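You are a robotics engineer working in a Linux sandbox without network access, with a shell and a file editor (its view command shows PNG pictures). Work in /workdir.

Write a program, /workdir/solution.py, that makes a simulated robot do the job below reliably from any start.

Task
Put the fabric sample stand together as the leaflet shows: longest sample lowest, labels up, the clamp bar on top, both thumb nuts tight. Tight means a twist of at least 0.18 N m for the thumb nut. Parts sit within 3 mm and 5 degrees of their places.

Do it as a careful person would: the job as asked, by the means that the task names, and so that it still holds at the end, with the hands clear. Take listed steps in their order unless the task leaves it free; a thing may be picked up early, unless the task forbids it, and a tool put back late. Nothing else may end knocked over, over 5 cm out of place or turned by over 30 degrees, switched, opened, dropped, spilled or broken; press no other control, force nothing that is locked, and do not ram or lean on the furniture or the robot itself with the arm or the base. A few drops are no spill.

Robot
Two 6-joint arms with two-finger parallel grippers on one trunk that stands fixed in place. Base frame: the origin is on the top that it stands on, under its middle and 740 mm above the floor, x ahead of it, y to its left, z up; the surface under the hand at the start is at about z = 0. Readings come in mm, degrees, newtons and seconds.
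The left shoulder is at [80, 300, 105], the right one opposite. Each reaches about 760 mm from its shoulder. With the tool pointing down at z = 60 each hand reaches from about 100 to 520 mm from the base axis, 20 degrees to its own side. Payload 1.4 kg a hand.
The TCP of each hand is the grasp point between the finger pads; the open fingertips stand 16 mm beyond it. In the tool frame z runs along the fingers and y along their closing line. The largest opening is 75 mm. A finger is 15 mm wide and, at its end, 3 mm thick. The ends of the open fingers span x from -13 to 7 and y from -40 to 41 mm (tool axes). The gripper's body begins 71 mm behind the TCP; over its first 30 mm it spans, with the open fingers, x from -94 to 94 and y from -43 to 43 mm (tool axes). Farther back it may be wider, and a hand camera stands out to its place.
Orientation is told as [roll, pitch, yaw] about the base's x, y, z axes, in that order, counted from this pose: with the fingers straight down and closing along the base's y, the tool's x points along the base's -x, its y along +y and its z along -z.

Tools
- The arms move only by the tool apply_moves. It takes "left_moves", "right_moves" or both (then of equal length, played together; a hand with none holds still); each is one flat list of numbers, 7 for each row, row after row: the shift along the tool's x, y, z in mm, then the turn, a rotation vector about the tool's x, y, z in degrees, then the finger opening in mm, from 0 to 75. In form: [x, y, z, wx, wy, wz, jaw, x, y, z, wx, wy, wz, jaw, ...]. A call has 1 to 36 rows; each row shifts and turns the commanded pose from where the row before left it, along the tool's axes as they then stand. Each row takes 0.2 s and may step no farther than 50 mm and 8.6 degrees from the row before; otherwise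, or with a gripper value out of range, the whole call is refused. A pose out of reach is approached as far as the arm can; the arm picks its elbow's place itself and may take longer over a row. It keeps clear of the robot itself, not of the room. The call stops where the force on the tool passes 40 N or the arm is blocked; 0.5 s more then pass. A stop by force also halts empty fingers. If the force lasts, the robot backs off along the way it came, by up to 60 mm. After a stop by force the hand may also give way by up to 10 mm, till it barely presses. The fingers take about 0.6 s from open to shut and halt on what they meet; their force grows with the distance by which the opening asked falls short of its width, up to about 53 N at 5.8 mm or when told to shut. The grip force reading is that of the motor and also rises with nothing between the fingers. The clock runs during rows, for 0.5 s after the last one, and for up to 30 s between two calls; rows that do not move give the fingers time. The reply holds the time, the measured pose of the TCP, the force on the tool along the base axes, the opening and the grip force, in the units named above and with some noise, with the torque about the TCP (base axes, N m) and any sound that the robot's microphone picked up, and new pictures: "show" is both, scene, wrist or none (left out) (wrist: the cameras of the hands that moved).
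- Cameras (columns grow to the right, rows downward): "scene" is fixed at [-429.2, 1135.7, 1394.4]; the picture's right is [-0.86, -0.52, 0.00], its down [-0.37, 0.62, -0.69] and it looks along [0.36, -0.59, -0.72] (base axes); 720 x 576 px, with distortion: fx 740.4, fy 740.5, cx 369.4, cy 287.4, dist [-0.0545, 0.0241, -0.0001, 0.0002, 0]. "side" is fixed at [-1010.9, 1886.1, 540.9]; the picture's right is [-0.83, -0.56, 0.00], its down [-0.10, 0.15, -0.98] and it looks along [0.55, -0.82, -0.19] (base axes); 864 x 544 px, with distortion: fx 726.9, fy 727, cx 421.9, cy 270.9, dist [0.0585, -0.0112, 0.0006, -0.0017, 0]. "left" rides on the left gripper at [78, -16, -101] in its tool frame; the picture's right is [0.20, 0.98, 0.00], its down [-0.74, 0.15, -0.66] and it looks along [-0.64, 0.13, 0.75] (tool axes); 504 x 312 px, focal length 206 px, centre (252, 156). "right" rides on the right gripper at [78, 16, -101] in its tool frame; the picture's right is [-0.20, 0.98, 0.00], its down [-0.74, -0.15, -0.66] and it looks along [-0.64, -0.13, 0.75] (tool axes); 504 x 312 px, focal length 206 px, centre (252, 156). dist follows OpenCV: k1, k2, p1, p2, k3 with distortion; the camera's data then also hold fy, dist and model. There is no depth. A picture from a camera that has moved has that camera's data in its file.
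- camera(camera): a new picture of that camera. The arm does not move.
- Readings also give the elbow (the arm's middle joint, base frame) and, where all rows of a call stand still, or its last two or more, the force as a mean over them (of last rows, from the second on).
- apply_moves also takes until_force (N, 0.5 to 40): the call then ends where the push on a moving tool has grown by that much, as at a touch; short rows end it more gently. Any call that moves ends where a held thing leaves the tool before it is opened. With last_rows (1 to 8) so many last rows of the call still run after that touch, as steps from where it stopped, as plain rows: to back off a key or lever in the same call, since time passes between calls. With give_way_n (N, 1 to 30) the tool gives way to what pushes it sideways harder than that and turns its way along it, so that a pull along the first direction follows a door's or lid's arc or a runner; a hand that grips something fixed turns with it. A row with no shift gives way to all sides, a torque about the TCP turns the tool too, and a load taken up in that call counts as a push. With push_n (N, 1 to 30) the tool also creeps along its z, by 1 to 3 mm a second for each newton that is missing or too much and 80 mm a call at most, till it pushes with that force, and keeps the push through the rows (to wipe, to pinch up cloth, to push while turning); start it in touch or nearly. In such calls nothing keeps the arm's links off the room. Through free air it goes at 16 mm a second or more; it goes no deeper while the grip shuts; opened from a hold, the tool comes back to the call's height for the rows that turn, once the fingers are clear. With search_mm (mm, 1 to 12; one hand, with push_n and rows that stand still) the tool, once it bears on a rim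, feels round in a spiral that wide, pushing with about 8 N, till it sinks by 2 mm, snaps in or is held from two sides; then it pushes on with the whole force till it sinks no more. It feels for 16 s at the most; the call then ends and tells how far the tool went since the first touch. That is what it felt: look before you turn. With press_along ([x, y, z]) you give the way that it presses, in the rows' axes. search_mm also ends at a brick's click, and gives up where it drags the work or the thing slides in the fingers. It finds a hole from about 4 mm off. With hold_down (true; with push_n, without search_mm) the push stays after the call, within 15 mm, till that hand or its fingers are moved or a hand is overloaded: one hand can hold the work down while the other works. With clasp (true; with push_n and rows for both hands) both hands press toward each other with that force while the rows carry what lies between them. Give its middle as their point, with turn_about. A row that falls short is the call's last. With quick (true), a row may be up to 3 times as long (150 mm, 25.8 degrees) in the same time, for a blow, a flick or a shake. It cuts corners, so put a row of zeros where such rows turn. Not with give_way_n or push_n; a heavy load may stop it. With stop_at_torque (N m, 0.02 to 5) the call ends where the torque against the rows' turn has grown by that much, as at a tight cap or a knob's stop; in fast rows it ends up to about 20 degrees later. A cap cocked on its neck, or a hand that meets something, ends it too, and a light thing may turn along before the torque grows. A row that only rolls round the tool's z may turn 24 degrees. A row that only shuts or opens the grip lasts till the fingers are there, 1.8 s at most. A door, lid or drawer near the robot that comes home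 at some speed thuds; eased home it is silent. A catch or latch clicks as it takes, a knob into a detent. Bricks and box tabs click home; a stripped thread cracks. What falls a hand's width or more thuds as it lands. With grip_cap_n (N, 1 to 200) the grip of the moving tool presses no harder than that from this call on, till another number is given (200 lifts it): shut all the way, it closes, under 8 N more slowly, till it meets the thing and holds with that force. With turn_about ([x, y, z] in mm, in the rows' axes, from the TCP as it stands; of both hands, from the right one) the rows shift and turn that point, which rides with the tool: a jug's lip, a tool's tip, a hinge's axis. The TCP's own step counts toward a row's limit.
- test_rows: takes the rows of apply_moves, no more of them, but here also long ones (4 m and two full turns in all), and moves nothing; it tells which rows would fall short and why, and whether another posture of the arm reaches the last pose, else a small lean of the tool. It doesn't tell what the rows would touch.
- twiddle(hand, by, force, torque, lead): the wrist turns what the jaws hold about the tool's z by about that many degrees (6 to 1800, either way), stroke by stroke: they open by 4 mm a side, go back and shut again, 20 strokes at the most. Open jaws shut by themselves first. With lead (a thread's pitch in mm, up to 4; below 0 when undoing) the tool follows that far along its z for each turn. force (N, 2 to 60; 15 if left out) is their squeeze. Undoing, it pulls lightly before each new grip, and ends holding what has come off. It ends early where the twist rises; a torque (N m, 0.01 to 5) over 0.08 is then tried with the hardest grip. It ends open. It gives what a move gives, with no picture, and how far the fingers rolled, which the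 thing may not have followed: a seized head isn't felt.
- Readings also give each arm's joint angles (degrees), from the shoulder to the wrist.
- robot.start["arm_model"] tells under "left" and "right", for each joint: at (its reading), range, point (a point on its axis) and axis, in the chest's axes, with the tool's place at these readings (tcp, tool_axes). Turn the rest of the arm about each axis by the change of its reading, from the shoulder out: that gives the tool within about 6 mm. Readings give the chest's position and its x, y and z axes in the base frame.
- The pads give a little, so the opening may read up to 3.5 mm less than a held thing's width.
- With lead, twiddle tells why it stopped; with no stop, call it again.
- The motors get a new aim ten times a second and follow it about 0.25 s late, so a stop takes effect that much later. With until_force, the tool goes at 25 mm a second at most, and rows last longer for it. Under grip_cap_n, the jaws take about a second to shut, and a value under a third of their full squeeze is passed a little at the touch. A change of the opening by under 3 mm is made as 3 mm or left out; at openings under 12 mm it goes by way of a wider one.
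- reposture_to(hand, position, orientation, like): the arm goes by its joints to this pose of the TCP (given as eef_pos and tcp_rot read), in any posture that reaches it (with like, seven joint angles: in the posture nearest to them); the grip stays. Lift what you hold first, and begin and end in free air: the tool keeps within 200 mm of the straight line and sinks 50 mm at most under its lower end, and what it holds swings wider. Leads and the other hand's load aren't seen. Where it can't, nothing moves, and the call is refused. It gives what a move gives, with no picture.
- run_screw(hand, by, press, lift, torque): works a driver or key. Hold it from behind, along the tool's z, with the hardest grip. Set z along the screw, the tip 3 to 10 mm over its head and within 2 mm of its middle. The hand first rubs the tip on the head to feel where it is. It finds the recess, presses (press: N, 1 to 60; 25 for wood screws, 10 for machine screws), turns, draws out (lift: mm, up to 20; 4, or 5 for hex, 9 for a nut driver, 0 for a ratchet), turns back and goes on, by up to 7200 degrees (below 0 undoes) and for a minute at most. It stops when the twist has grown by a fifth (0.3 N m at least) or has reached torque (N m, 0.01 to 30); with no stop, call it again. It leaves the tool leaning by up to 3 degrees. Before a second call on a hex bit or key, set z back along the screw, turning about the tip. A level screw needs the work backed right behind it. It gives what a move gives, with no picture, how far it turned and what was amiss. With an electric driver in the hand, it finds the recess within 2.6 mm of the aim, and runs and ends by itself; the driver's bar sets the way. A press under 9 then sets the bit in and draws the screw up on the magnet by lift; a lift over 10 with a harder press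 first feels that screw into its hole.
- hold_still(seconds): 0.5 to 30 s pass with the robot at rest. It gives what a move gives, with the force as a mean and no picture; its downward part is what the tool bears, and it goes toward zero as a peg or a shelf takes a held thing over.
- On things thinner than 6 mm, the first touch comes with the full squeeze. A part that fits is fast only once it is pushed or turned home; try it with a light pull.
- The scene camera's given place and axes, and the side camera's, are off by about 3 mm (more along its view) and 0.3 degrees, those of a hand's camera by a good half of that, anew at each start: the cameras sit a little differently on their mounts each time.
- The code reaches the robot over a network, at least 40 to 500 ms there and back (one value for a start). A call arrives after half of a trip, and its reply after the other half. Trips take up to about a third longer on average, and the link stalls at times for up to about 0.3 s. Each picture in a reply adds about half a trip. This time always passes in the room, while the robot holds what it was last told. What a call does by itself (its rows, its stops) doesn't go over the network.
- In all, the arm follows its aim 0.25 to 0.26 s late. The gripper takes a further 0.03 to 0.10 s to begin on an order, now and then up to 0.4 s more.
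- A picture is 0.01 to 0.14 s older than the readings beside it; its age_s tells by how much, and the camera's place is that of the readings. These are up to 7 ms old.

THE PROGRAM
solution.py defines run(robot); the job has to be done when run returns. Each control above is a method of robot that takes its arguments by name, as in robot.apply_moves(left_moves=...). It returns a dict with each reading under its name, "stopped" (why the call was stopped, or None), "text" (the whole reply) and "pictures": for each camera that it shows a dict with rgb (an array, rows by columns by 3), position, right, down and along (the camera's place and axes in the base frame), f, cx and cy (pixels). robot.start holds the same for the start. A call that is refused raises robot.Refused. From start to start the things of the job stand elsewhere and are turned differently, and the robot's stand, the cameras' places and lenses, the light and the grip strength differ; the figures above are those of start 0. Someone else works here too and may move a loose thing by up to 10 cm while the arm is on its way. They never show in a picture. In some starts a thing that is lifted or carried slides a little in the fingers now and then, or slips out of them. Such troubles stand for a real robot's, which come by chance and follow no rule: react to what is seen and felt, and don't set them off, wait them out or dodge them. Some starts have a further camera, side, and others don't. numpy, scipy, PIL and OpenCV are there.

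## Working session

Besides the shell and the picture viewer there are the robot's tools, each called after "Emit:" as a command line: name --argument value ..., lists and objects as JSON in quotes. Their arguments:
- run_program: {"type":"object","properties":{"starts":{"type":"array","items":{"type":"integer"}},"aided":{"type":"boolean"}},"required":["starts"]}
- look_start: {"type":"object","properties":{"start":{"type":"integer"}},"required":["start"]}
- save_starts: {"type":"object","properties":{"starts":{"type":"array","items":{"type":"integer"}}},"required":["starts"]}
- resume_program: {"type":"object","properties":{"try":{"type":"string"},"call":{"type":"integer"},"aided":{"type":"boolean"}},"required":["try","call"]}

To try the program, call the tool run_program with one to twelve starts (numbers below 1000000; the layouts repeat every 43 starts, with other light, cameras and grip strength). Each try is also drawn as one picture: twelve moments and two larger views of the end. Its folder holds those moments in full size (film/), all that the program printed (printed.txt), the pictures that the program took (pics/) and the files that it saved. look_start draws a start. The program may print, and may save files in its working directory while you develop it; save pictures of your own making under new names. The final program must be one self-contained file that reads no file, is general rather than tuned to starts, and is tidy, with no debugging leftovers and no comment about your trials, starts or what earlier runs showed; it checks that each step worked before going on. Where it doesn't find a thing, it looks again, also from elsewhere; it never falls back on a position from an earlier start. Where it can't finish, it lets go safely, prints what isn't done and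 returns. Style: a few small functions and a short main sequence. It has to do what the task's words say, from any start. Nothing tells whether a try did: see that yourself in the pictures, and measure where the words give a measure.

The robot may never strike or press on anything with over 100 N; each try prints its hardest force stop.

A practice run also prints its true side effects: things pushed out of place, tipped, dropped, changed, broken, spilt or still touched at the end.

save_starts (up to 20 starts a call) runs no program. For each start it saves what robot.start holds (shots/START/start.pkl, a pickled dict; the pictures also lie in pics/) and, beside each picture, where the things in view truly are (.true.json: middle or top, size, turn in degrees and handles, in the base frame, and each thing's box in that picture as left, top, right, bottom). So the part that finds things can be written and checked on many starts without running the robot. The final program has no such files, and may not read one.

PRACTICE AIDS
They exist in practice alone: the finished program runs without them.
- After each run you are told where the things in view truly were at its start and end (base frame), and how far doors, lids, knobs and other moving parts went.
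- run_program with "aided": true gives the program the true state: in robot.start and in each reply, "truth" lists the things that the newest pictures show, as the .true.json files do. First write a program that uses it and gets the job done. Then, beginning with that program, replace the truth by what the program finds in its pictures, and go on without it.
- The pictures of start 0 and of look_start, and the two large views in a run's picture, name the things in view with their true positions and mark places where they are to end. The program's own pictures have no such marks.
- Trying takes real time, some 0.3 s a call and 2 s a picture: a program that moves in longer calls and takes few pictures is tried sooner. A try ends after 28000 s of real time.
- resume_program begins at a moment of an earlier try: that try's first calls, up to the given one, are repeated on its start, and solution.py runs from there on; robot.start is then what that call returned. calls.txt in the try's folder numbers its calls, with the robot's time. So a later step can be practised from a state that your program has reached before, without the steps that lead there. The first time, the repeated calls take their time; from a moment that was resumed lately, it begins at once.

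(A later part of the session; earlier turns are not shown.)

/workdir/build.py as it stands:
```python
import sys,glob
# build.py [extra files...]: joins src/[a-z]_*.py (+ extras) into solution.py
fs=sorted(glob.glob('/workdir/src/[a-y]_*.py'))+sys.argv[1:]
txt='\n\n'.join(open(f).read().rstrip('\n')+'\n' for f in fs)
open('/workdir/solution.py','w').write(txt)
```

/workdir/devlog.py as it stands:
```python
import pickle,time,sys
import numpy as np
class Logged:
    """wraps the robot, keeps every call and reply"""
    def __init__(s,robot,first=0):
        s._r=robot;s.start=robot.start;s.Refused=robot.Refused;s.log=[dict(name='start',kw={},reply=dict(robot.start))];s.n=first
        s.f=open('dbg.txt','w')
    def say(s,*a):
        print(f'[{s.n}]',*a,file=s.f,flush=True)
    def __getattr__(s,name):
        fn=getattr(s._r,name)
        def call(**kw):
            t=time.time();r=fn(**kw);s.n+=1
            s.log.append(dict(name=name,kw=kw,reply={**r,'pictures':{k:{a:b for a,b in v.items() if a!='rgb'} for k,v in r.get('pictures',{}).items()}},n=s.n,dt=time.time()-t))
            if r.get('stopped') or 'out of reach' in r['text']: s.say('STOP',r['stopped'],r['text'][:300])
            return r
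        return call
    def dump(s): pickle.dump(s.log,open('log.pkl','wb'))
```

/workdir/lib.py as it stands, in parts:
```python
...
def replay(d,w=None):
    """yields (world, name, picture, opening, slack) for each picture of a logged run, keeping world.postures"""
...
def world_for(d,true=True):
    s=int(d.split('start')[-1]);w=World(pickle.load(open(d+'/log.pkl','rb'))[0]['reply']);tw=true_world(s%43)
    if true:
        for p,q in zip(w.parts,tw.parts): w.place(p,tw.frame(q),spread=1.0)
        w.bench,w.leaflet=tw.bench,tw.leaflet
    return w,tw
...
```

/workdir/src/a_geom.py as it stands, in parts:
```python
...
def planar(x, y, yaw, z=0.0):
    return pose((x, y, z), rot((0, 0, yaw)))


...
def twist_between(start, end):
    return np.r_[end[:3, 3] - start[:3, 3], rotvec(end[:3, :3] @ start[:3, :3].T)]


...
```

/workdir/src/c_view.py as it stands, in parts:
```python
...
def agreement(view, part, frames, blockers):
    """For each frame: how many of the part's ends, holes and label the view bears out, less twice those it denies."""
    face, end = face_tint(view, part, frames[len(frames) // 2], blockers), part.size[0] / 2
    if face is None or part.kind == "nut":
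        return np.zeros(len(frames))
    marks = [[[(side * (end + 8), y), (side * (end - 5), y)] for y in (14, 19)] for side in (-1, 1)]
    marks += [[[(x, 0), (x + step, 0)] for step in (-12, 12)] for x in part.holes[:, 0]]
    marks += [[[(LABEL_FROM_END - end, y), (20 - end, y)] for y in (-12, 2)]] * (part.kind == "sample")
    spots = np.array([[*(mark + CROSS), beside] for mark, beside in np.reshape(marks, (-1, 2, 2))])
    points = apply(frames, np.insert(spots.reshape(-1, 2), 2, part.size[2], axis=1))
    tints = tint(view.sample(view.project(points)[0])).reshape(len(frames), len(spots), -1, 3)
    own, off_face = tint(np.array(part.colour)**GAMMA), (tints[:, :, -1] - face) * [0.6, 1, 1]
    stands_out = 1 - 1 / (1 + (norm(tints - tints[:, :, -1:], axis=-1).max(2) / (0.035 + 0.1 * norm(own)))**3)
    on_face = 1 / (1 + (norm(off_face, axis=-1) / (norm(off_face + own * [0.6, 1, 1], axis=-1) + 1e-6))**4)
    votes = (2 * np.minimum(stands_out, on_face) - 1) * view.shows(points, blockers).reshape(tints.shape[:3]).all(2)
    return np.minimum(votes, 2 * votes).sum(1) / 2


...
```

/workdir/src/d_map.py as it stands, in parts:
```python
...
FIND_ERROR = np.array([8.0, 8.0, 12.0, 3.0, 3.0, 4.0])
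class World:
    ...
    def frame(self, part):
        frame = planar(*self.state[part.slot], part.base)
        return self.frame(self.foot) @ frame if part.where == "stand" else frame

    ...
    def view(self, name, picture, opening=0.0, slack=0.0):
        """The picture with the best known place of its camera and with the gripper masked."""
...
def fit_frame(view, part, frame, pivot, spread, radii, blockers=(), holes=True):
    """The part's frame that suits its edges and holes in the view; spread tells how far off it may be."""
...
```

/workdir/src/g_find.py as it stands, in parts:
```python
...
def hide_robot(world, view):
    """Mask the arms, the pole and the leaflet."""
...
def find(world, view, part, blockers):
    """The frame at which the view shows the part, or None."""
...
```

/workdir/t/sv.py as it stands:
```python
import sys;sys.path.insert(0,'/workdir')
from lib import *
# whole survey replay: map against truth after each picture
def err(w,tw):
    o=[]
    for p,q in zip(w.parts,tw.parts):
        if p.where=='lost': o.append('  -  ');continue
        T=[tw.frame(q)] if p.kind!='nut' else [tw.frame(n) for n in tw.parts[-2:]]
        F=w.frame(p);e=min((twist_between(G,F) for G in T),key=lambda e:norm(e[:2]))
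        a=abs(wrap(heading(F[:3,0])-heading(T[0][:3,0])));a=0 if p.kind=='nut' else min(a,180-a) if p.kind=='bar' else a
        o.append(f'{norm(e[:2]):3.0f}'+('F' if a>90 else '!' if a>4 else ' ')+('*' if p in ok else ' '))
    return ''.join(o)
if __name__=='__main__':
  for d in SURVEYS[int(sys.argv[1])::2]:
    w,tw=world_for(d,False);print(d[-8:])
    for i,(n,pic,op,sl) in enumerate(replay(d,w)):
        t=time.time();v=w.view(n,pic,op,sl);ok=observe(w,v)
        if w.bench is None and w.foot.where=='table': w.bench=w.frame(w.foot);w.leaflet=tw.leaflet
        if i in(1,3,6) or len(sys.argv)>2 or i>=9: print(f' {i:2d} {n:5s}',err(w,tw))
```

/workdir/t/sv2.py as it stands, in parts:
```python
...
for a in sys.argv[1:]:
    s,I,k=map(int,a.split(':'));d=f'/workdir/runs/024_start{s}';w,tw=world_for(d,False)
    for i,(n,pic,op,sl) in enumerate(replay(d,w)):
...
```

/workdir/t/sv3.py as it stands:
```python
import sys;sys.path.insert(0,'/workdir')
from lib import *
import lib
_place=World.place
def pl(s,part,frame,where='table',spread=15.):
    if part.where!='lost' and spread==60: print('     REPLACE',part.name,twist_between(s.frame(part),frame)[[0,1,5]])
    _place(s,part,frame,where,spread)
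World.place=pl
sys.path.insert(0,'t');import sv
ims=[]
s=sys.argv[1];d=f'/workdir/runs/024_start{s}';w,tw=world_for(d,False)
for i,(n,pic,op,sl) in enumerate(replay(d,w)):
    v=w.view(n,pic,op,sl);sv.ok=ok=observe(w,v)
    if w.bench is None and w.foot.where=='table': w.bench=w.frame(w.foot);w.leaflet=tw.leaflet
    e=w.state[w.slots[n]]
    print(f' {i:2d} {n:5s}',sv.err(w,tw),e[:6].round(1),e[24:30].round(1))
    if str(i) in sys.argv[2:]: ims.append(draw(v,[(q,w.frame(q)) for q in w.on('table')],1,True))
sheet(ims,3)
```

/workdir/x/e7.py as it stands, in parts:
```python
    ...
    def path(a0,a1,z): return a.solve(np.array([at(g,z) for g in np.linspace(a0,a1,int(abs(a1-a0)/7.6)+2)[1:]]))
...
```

```bash
cd /workdir && paste /tmp/a0 /tmp/a1 | expand -t 68 | grep -v '^  3 ' | cut -c1-136
```

```text
start134                                                            start138
  1 scene   3 *  6 *  4 *  -    6 *  3 *  7 *  7 *  -    4 *  -       1 scene   8 *  8 *  -    8 *  9 *  8 * 12 *  7 *  7 *  9 *  7 *
  6 left    3 *  2 *  2 *  2    2 *  2    2    2    2 *  1    3       6 scene  22   10 * 22 * 15 * 12 * 14 * 14 *  6 * 12 * 15 * 16 *
  9 right   3    2    2    2    2 *  2    1 *  2    2    2    2       9 left   20    7    6   10    8    9    9    4    7   10 * 11  
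start141                                                             10 right  19    6    6    9    7    8    7 *  4    7    9   11  
  1 scene   -   12   12 *  -    -    -    -   23F* 12   12 * 13     start143
  6 left    2 *  1 *  2 *  3    1 *  3    2    2    1 *  3    2 *     3 right  10 *  -    -    8    2 *  7 *  -    4    4 *  6 *  8  
  9 right   2    1    2    3    0 *  3    2 *  2    1    3    2       6 scene   7    3 *  -    5 *  4    4 *  1 *  3 *  1 *  4 *  5 *
start147                                                              9 left    6    3    4    6    4    5    1    3    1    5    5  
  1 scene   7 *  -    7 *  9 *  -    6 *  -    -    -    7 *  -      10 right   4 *  2 *  3    5    5 *  3    1 *  2    0    4    4  
  6 scene   4 *  2 *  3 *  4 *  3 *  3 *  -    5 *  3 *  3 *  3       1 scene   8 *  9 *  -    7 * 12 *  8 *  -   12F*  9 *  7 *  8 *
  9 right   2 *  1 *  2    2    3 *  2    -    4    2    3    2       3 right   3 *  2 *  2    3    3 *  3    -   13F   2    2    3  
start151                                                              6 scene   3 *  2 *  2 *  2 *  3 *  2 *  2 * 11F*  3 *  2    1 *
  1 scene   1 *  1 *  2 *  2 *  1 *  2 *  5 *  -    0 *  0 *  3 *     9 left    3 *  2    2 *  3 *  2    2 *  2   12F   2    2    2 *
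  6 scene   4 *  5 *  4 *  3 *  4 *  4 *  4 *  5 *  4 *  3 *  3 *   start157
  9 left    3    5    3    2    4    3 *  4    6    4    2    3       1 scene   9 *  -    9 * 11 * 11 *  9 *  -    -    8 * 11 *  -  
 10 right   2 *  4 *  2    1    3 *  2    5 *  5    3    2 *  2       3 right   3 *  -    4 *  3    6 *  1 *  7 *  -    5    4 *  3 *
start158                                                              6 scene   2 *  7 *  3 *  2 *  4 *  1    5 *  7    4 *  4 *  2 *
  1 scene   -    6    2 *  -    -    3 *  2 *  3 *  -    2 *  -       9 left    2    6    3    2 *  4    1    4    6    4    4    2  
  6 left    2 *  1 *  1    1    5 *  1    0    1    -    0    1     start163
start166                                                              1 scene   6 *  7 *  4 *  5 *  8 *  6 *  8 * 11 *  8 *  6 *  5 *
  1 scene   5 *  5 *  4 *  -    5 *  4 *  7 * 10 *  6 *  5 *  4 *     3 right   2 *  5 *  2 *  3    4 *  2 *  4    5 *  4    2 *  1  
  6 scene   4 *  2 *  3 *  2 *  3 *  3 *  3 *  2 *  3 *  2 *  3       9 right   2 *  1 *  2    2    1 *  1    1    3    2 *  1    2  
  9 left    4    2    3    2 *  3    3 *  3    2    3    2 *  4     start169
 10 right   3    3 *  3    2    3 *  2    3 *  2    3    2    3       1 scene   8 * 13 *  8 *  8 *  9 *  9 * 10 *  -    8 *  9 * 10 *
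                                                                      3 right   2 * 11    3 *  3    3 *  3 *  2    4 *  3 *  1    3  
                                                                      6 scene   1 *  9 *  1 *  1 *  2 *  1 *  3 *  3    1 *  1 *  1 *
                                                                      9 left    1    8    1    1    1    1    3    4    2    0    1  
                                                                     10 right   2    3 *  1    1    3 *  1    2    2 *  1    1    1  
```

```bash
cd /workdir && cat > t/q2.py <<'E'
import sys;sys.path.insert(0,'/workdir')
from lib import *
np.set_printoptions(precision=1)
for s in (141,148):
    d=f'/workdir/runs/024_start{s}';w,tw=world_for(d,False)
    n,pic,op,sl=next(replay(d,w));v=w.view(n,pic,op,sl);hide_robot(w,v);p=w.parts[7]
    F=tw.frame(tw.parts[7]);F=fit_frame(v,p,F,F[:3,3],FIND_ERROR,(6,4,3,2),[],False)
    for t in (0,180): print(agreement(v,p,F@np.array([planar(a,0,t) for a in range(-27,28,3)]),[]))
    G=find(w,v,p,[]);print(G is not None and twist_between(F,G))
E
python3 t/q2.py
python3 - <<'E'
s=open('/workdir/src/c_view.py').read()
a=s.index("    stands_out = 1 - 1 /");b=s.index("    on_face = ")
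s=s[:a]+'''    contrast, first_hole, label = tints - tints[:, :, -1:], 4, 4 + 2 * len(part.holes)
    contrast = np.c_[norm(contrast[:, :first_hole, 0], axis=-1) / (0.03 + 0.1 * norm(own)),
                     -contrast[:, first_hole:label, :, 0].min(2) / 0.06, contrast[:, label:, :, 0].max(2) / 0.03]
    stands_out = 1 - 1 / (1 + contrast**3)
'''+s[b:]
open('/workdir/src/c_view.py','w').write(s)
E
python3 t/q2.py
```

```text
[-8.6 -9.1 -6.9 -6.3 -6.3 -5.6 -1.3  1.1  3.7  4.3  4.4  3.8  1.2 -0.4 -2.6 -4.1 -4.3 -4.2 -5.2]
[-7.1 -6.  -4.8 -4.9 -5.6 -5.7 -5.  -5.1 -5.5 -4.1 -1.3 -0.9  0.5  3.2  3.7  2.2  1.7  0.3 -0.6]
[-10.5  16.5  11.    2.8   1.5  -1.6]
[-4.6 -4.9 -4.3 -1.5 -0.9  0.4  2.7  3.1  2.8  1.3  0.6  0.2  0.1 -0.2 -1.9 -5.2 -6.4 -6.7 -6.7]
[-5.9 -5.4 -5.5 -5.4 -5.9 -5.7 -4.7 -1.7 -1.2 -0.   0.9  2.   2.9  2.2 -0.6 -1.  -0.9 -0.7 -1.4]
False
[-9.6 -9.5 -9.5 -9.8 -9.7 -9.4 -5.5  0.7  2.8  3.9  4.4  0.8 -3.7 -5.6 -7.1 -8.  -8.  -7.4 -7.3]
[-9.3 -9.7 -9.5 -9.6 -9.8 -9.9 -7.9 -6.5 -6.  -5.2 -4.9 -5.4 -4.7 -2.   1.7  1.5  0.5 -0.6 -1.1]
[-7.3 11.   7.1  2.1  1.3 -1.3]
[-6.9 -7.  -7.8 -5.  -3.6 -1.6 -0.   3.   3.  -1.1 -1.7 -2.9 -4.5 -4.7 -5.7 -7.6 -6.9 -8.7 -8.7]
[-9.1 -9.9 -9.7 -9.7 -9.8 -9.6 -5.9 -4.2 -3.7 -3.4 -2.4 -3.  -2.1 -3.4 -3.4 -1.2 -1.4 -2.6 -5.2]
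False
```

```bash
cd /workdir && export OMP_NUM_THREADS=1 OPENBLAS_NUM_THREADS=1; sed -i 's/if i in(1,3,6) or len(sys.argv)>2 or i>=9:/if i in(1,6,9):/' t/sv.py; (python3 t/sv.py 0 >/tmp/a0 2>&1 & python3 t/sv.py 1 >/tmp/a1 2>&1; wait); paste /tmp/a0 /tmp/a1 | expand -t 68 | grep -v '^start'| cut -c1-136; python3 build.py x/dev.py
```

```text
  1 scene   3 *  6 *  4 *  -    5 *  3 *  7 *  7 *  -    4 *  -       1 scene   8 *  8 *  -    8 *  9 *  8 * 12 *  7 *  7 *  9 *  7 *
  6 left    2 *  2 *  2 *  2    1 *  2    1    2    1 *  1    3       6 scene  20    9 * 17 * 14 *  7 * 12 * 13 *  7 * 10 * 14 * 14 *
  9 right   2    1    2    2    1 *  2    1 *  2    1    1    2       9 left   20    8   15   13    7   11   10    7    9   12   13  
  1 scene   -   11   12 *  -    -    -    -   11 * 11   12 * 12       1 scene   -    -    -    8 *  7 *  9 *  -   10 *  8 *  8 *  8 *
  6 left    2 *  1 *  2 *  3    1 *  2    2    2    1 *  3    1 *     6 scene   2    2 *  -    2 *  3    3 *  1 *  2 *  0 *  3 *  3 *
  9 right   2    1    2    3    0 *  3    2 *  2    1    3    2       9 left    2    2    2    3    3    4    1    3    0    4    3  
  1 scene   8 *  -    8 * 10 *  8 *  7 *  -    -    -    8 *  -       1 scene   8 *  9 *  -    7 * 12 *  8 *  -    7 *  9 *  7 *  8 *
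  6 scene   4 *  3 *  3 *  8 *  4 *  3 *  -    5 *  3 *  3 *  4       6 scene   3 *  2 *  2 *  2 *  3 *  2 *  2 *  4 *  3 *  2    1 *
  9 right   2 *  1 *  3    3    3 *  2    -    3    2    3    3       9 left    3 *  2    2 *  3 *  2    2 *  2    4    2    2    2 *
  1 scene   1 *  1 *  2 *  2 *  1 *  2 *  5 *  -    0 *  0 *  3 *     1 scene   9 *  -    9 * 11 * 11 *  9 *  -    -    8 * 11 *  -  
  6 scene   3 *  4 *  3 *  3 *  4 *  4 *  4 *  4 *  3 *  2 *  3 *     6 scene   2 *  7 *  3 *  2 *  4 *  1    5 *  7    4 *  4 *  2 *
  9 left    2    3    2    2    2    2 *  4    3    3    1    2       9 left    2    6    3    2 *  4    1    4    6    4    4    2  
  1 scene   -    6    2 *  -    -    3 *  -    3 *  -    2 *  -       1 scene   6 *  7 *  5 *  5 *  8 *  6 *  -   10 *  8 *  6 *  6 *
  6 left    2 *  2 *  1 *  1    5 *  1    0    1    -    0    1       6 scene   1 *  2 *  1 *  5 *  1 *  0 *  -    2 *  2    0 *  1 *
  1 scene   5 *  5 *  4 *  -    5 *  4 *  7 *  8 *  7 *  5 *  4 *   start169
  6 scene   4 *  2 *  3 *  3 *  3 *  3 *  4 *  2 *  3 *  3 *  4       1 scene   8 *  -    8 *  8 *  9 *  9 *  -    -    8 *  8 * 10 *
  9 left    4    2    3    3 *  3    3 *  4    3    3    2 *  4       6 scene   1 *  1 *  0 *  0 *  1 *  1 *  -    3    1 *  1 *  1 *
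                                                                      9 left    1    2    0    0    1    1    -    4    1    1    1  
```

```bash
cd /workdir && python3 t/sv3.py 138 2 3 4 | cut -c1-125 | head -12
```

```text
  0 scene   8 *  8 *  -    8 *  9 *  8 *  -    7 *  7 *  9 *  -   [ 0.   0.1 -0.1 -0.  -0.   0. ] []
  1 scene   8 *  8 *  -    8 *  9 *  8 * 12 *  7 *  7 *  9 *  7 * [ 0.   0.1 -0.1 -0.   0.   0. ] []
     REPLACE foot [-43.36  31.73   0.26]
  2 left   45 * 21    -   19   23 * 19   27   21   20   21   20   [ 0.2 -0.4 -0.1 -2.1 -3.8  1.3] [ 2.  -1.  -4.  -0.1  0.8 -
  3 right  26 * 13 * 27 * 18   12   16   17 * 11   14   18   20 * [ 0.4  0.2 -0.3  1.   0.7  3.5] [-5.9  0.7  2.4 -0.2 -1.1  
     REPLACE green sample [30.48 -9.47 -2.37]
  4 left   22   10   22   12 *  8   13   13    8   12   14 * 17   [ 0.1  0.6  0.1 -4.6 -2.7  0.6] [5.8 1.3 0.9 0.5 1.6 0.1]
  5 right  21    9 * 21   12    7 * 12   13 *  6 *  9   13   16   [ 0.5  0.3 -0.3 -0.   0.1  3.5] [-5.7 -0.5  0.6  0.1 -0.6  
     REPLACE green sample [-24.51   1.48   1.79]
  6 scene  20    9 * 17 * 14 *  7 * 12 * 13 *  7 * 10 * 14 * 14 * [-1.3 -1.   1.1 -0.   0.4  0.3] []
  7 left   20    8   17   14    6   12   11    6    8 * 13   14   [-0.2  0.7  0.1 -5.1 -2.8  0.9] [6.2 1.9 0.5 0.6 1.7 0. ]
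  8 right  20    8 * 15 * 13    7 * 11   10    7    9 * 12   13 * [ 0.7  0.4 -0.4 -0.1 -0.4  2.9] [-5.7 -1.1  0.7  0.3 -0.6  
```

View /workdir/v/m.png

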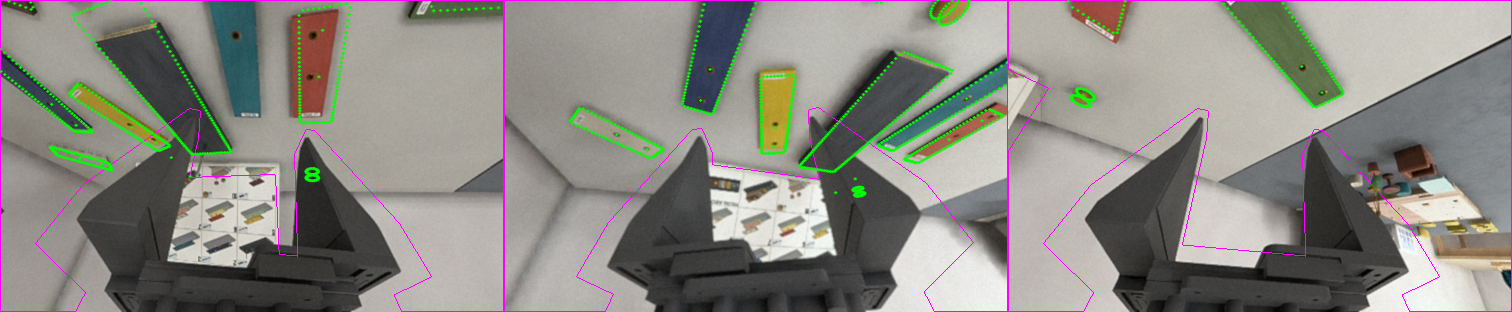

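```bash
cd /workdir && wc -l src/* x/dev.py lib.py build.py && cat src/a_geom* src/b_parts*
```

```text
  133 src/a_geom.py
   55 src/b_parts.py
  215 src/c_view.py
  189 src/d_map.py
  269 src/e_plan.py
  143 src/f_arm.py
  149 src/g_find.py
  211 src/h_skills.py
  128 src/i_job.py
   65 x/dev.py
   70 lib.py
    5 build.py
 1632 total
"""Put the fabric sample stand together.

The cameras feed one map that holds the places of the parts and the errors of the arms.
Each part is taken by a planned grasp, measured in the hand, and lowered onto the posts.
Lengths are in mm, angles in degrees, forces in newtons.
"""
from contextlib import suppress
from dataclasses import dataclass
from itertools import product

import cv2
import numpy as np
from numpy.linalg import inv, norm
from scipy.spatial.transform import Rotation

# ---------------------------------------------------------------- geometry and kinematics

DOWN = np.diag([-1.0, 1.0, -1.0])
UP = np.array([0.0, 0.0, 1.0])
BASES = {"left": np.array([60.0, 300.0]), "right": np.array([60.0, -300.0])}
SHOULDER_OUT, SHOULDER_HEIGHT = 20.0, 105.1
LINKS = np.array([264.0, 252.24, 74.0])
ELBOW_STRAIGHT = 13.77
WRIST_IN_TOOL = np.array([-44.0, 0.0, -166.3])
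JOINT_LOW = np.array([-140.0, -80.0, 26.0, -85.0, -80.0, -114.0])
JOINT_HIGH = np.array([140.0, 110.0, 165.0, 85.0, 80.0, 114.0])
LEVERS = np.array([7.5, 7.0, 5.5, 4.2, 3.0, 1.6])
SHOULDER = np.eye(6)[1]
FINGERTIP = 16.0
TIP = np.array([[1, 0, 0, 0], [0, 1, 0, 0], [0, 0, 1, -FINGERTIP], [0, 0, 0, 1]])


def rot(vector):
    return cv2.Rodrigues(np.radians(np.asarray(vector, float)))[0]


def rotvec(matrix):
    return Rotation.from_matrix(matrix).as_rotvec(degrees=True)


def unit(angle):
    return np.array([np.cos(np.radians(angle)), np.sin(np.radians(angle)), 0.0])


def heading(vector):
    return np.degrees(np.arctan2(vector[..., 1], vector[..., 0]))


def wrap(angle):
    return (angle + 180) % 360 - 180


def pose(position=(0, 0, 0), turn=np.eye(3)):
    matrix = np.eye(4)
    matrix[:3, :3], matrix[:3, 3] = turn, position
    return matrix


def planar(x, y, yaw, z=0.0):
    return pose((x, y, z), rot((0, 0, yaw)))


def raised(poses, height):
    return pose((0, 0, height)) @ poses


def nudged(frame, twist):
    """The frame shifted by twist[:3] and turned about its own origin by twist[3:]."""
    return pose(frame[:3, 3] + twist[:3], rot(twist[3:]) @ frame[:3, :3])


def twist_between(start, end):
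    return np.r_[end[:3, 3] - start[:3, 3], rotvec(end[:3, :3] @ start[:3, :3].T)]


def apply(frames, points):
    return np.asarray(points, float) @ np.swapaxes(frames[..., :3, :3], -1, -2) + frames[..., None, :3, 3]


def arm_points(side, joints):
    """Shoulder, elbow, wrist pitch joint and wrist middle for joints of shape (..., 6)."""
    pitch = np.radians(np.cumsum(joints[..., 1:4], -1) - [0, ELBOW_STRAIGHT, 0])
    zero = np.zeros_like(pitch[..., :1])
    out = SHOULDER_OUT + np.concatenate([zero, np.cumsum(LINKS * np.sin(pitch), -1)], -1)
    up = SHOULDER_HEIGHT + np.concatenate([zero, np.cumsum(LINKS * np.cos(pitch), -1)], -1)
    swing = np.radians(joints[..., :1])
    return np.stack([BASES[side][0] + out * np.cos(swing), BASES[side][1] + out * np.sin(swing), up], -1)


def forward(side, joints):
    """Tool poses for joints (swing, shoulder, elbow, wrist pitch, wrist yaw, roll)."""
    joints = np.asarray(joints, float)
    flat = joints.reshape(-1, 6)
    wrist = np.c_[flat[:, 1:4].sum(1) - 180, flat[:, 4:]]
    turn = Rotation.from_rotvec(flat[:, :1] * UP, degrees=True) * Rotation.from_euler("YXZ", wrist, degrees=True)
    poses = np.tile(np.eye(4), (len(flat), 1, 1))
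    poses[:, :3, :3] = turn.as_matrix() @ DOWN
    poses[:, :3, 3] = arm_points(side, flat)[:, 3] - poses[:, :3, :3] @ WRIST_IN_TOOL
    return poses.reshape(joints.shape[:-1] + (4, 4))


def inverse(side, poses):
    """Joints for tool poses; the elbow comes out straight where a pose is too far away."""
    wrist = poses[..., :3, 3] + poses[..., :3, :3] @ WRIST_IN_TOOL
    offset = wrist[..., :2] - BASES[side]
    swing = np.arctan2(offset[..., 1], offset[..., 0])
    turn = poses[..., :3, :3] @ DOWN
    cos, sin = np.cos(swing)[..., None], np.sin(swing)[..., None]
    along, across = cos * turn[..., 0, :] + sin * turn[..., 1, :], cos * turn[..., 1, :] - sin * turn[..., 0, :]
    pitch = np.arctan2(along[..., 2], turn[..., 2, 2])
    yaw, roll = -np.arcsin(np.clip(across[..., 2], -1, 1)), np.arctan2(across[..., 0], across[..., 1])
    out = norm(offset, axis=-1) - SHOULDER_OUT + LINKS[2] * np.sin(pitch)
    up = wrist[..., 2] - SHOULDER_HEIGHT + LINKS[2] * np.cos(pitch)
    bend = np.arccos(np.clip((out**2 + up**2 - LINKS[0]**2 - LINKS[1]**2) / (2 * LINKS[0] * LINKS[1]), -1, 1))
    shoulder = np.arctan2(out, up) - np.arctan2(LINKS[1] * np.sin(bend), LINKS[0] + LINKS[1] * np.cos(bend))
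    elbow = bend + np.radians(ELBOW_STRAIGHT)
    return np.degrees(np.stack([swing, shoulder, elbow, pitch + np.pi - shoulder - elbow, yaw, roll], -1))


def read_pose(reply, side):
    turn = Rotation.from_euler("xyz", reply[side + "_tcp_rot"], degrees=True).as_matrix()
    return pose(reply[side + "_eef_pos"], turn @ DOWN)


def tool_pose(position, yaw=0.0, lean=0.0):
    """Fingers down, closing across the direction yaw, with their tips swung ahead by lean."""
    return pose(position, rot((0, 0, yaw)) @ rot((0, -lean, 0)) @ DOWN)


def sensitivity(function, at, step=0.05):
    """Columns: the twist of the frame function(at) for a unit change of each entry of at."""
    frame = function(at)
    return np.array([twist_between(frame, function(at + step * one)) / step for one in np.eye(len(at))]).T
# ---------------------------------------------------------------- the parts

HOLE_FROM_END, HOLE_SPACING, LABEL_FROM_END = 22.0, 58.0, 8.0
NUT_LEAD_IN = 6.5
POSTS = np.array([[42.0, 0.0, 98.0], [100.0, 0.0, 98.0]])


@dataclass(eq=False)
class Part:
    """A part of the stand. Its frame lies in the middle of its underside, x toward its holes."""
    name: str
    kind: str
    size: tuple
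    colour: tuple
    where: str = "lost"
    base: float = 0.0
    slot: slice = None

    @property
    def holes(self):
        far = self.size[0] / 2 - HOLE_FROM_END
        holes = np.array([[far - HOLE_SPACING, 0, self.size[2]], [far, 0, self.size[2]]])
        return holes if self.kind in ("sample", "bar") else holes[:0]

    def outline(self, step=6.0):
        """Points around the underside and their outward normals."""
        half = np.array([*self.size[:2], 0]) / 2
        if self.kind == "nut":
            normals = np.array([unit(angle) for angle in range(0, 360, 12)])
            return normals * half, normals
        points, normals = [], []
        for angle in range(0, 360, 90):
            normal, tangent = unit(angle), unit(angle + 90)
            reach = abs(tangent @ half) - 4
            for along in np.linspace(-reach, reach, int(2 * reach / step) + 2):
                points.append(normal * half + tangent * along)
                normals.append(normal)
        return np.array(points), np.array(normals)


def kit():
    """The foot and the parts in the leaflet's order, with their colours as parts of the table's."""
    return [
        Part("foot", "foot", (280, 95.4, 19.2), (0.35, 0.36, 0.385)),
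        Part("navy sample", "sample", (250, 50, 8), (0.30, 0.35, 0.51)),
        Part("teal sample", "sample", (229, 50, 8), (0.30, 0.60, 0.68)),
        Part("green sample", "sample", (208, 50, 8), (0.50, 0.60, 0.42)),
        Part("yellow sample", "sample", (187, 50, 8), (1.02, 0.89, 0.29)),
        Part("red sample", "sample", (166, 50, 8), (0.87, 0.43, 0.365)),
        Part("beige sample", "sample", (145, 50, 8), (0.97, 0.93, 0.87)),
        Part("grey sample", "sample", (124, 50, 8), (0.67, 0.675, 0.74)),
        Part("clamp bar", "bar", (102, 50, 10), (0.50, 0.37, 0.31)),
        Part("first thumb nut", "nut", (26.6, 26.6, 17), (0.80, 0.63, 0.30)),
        Part("second thumb nut", "nut", (26.6, 26.6, 17), (0.80, 0.63, 0.30)),
    ]
```

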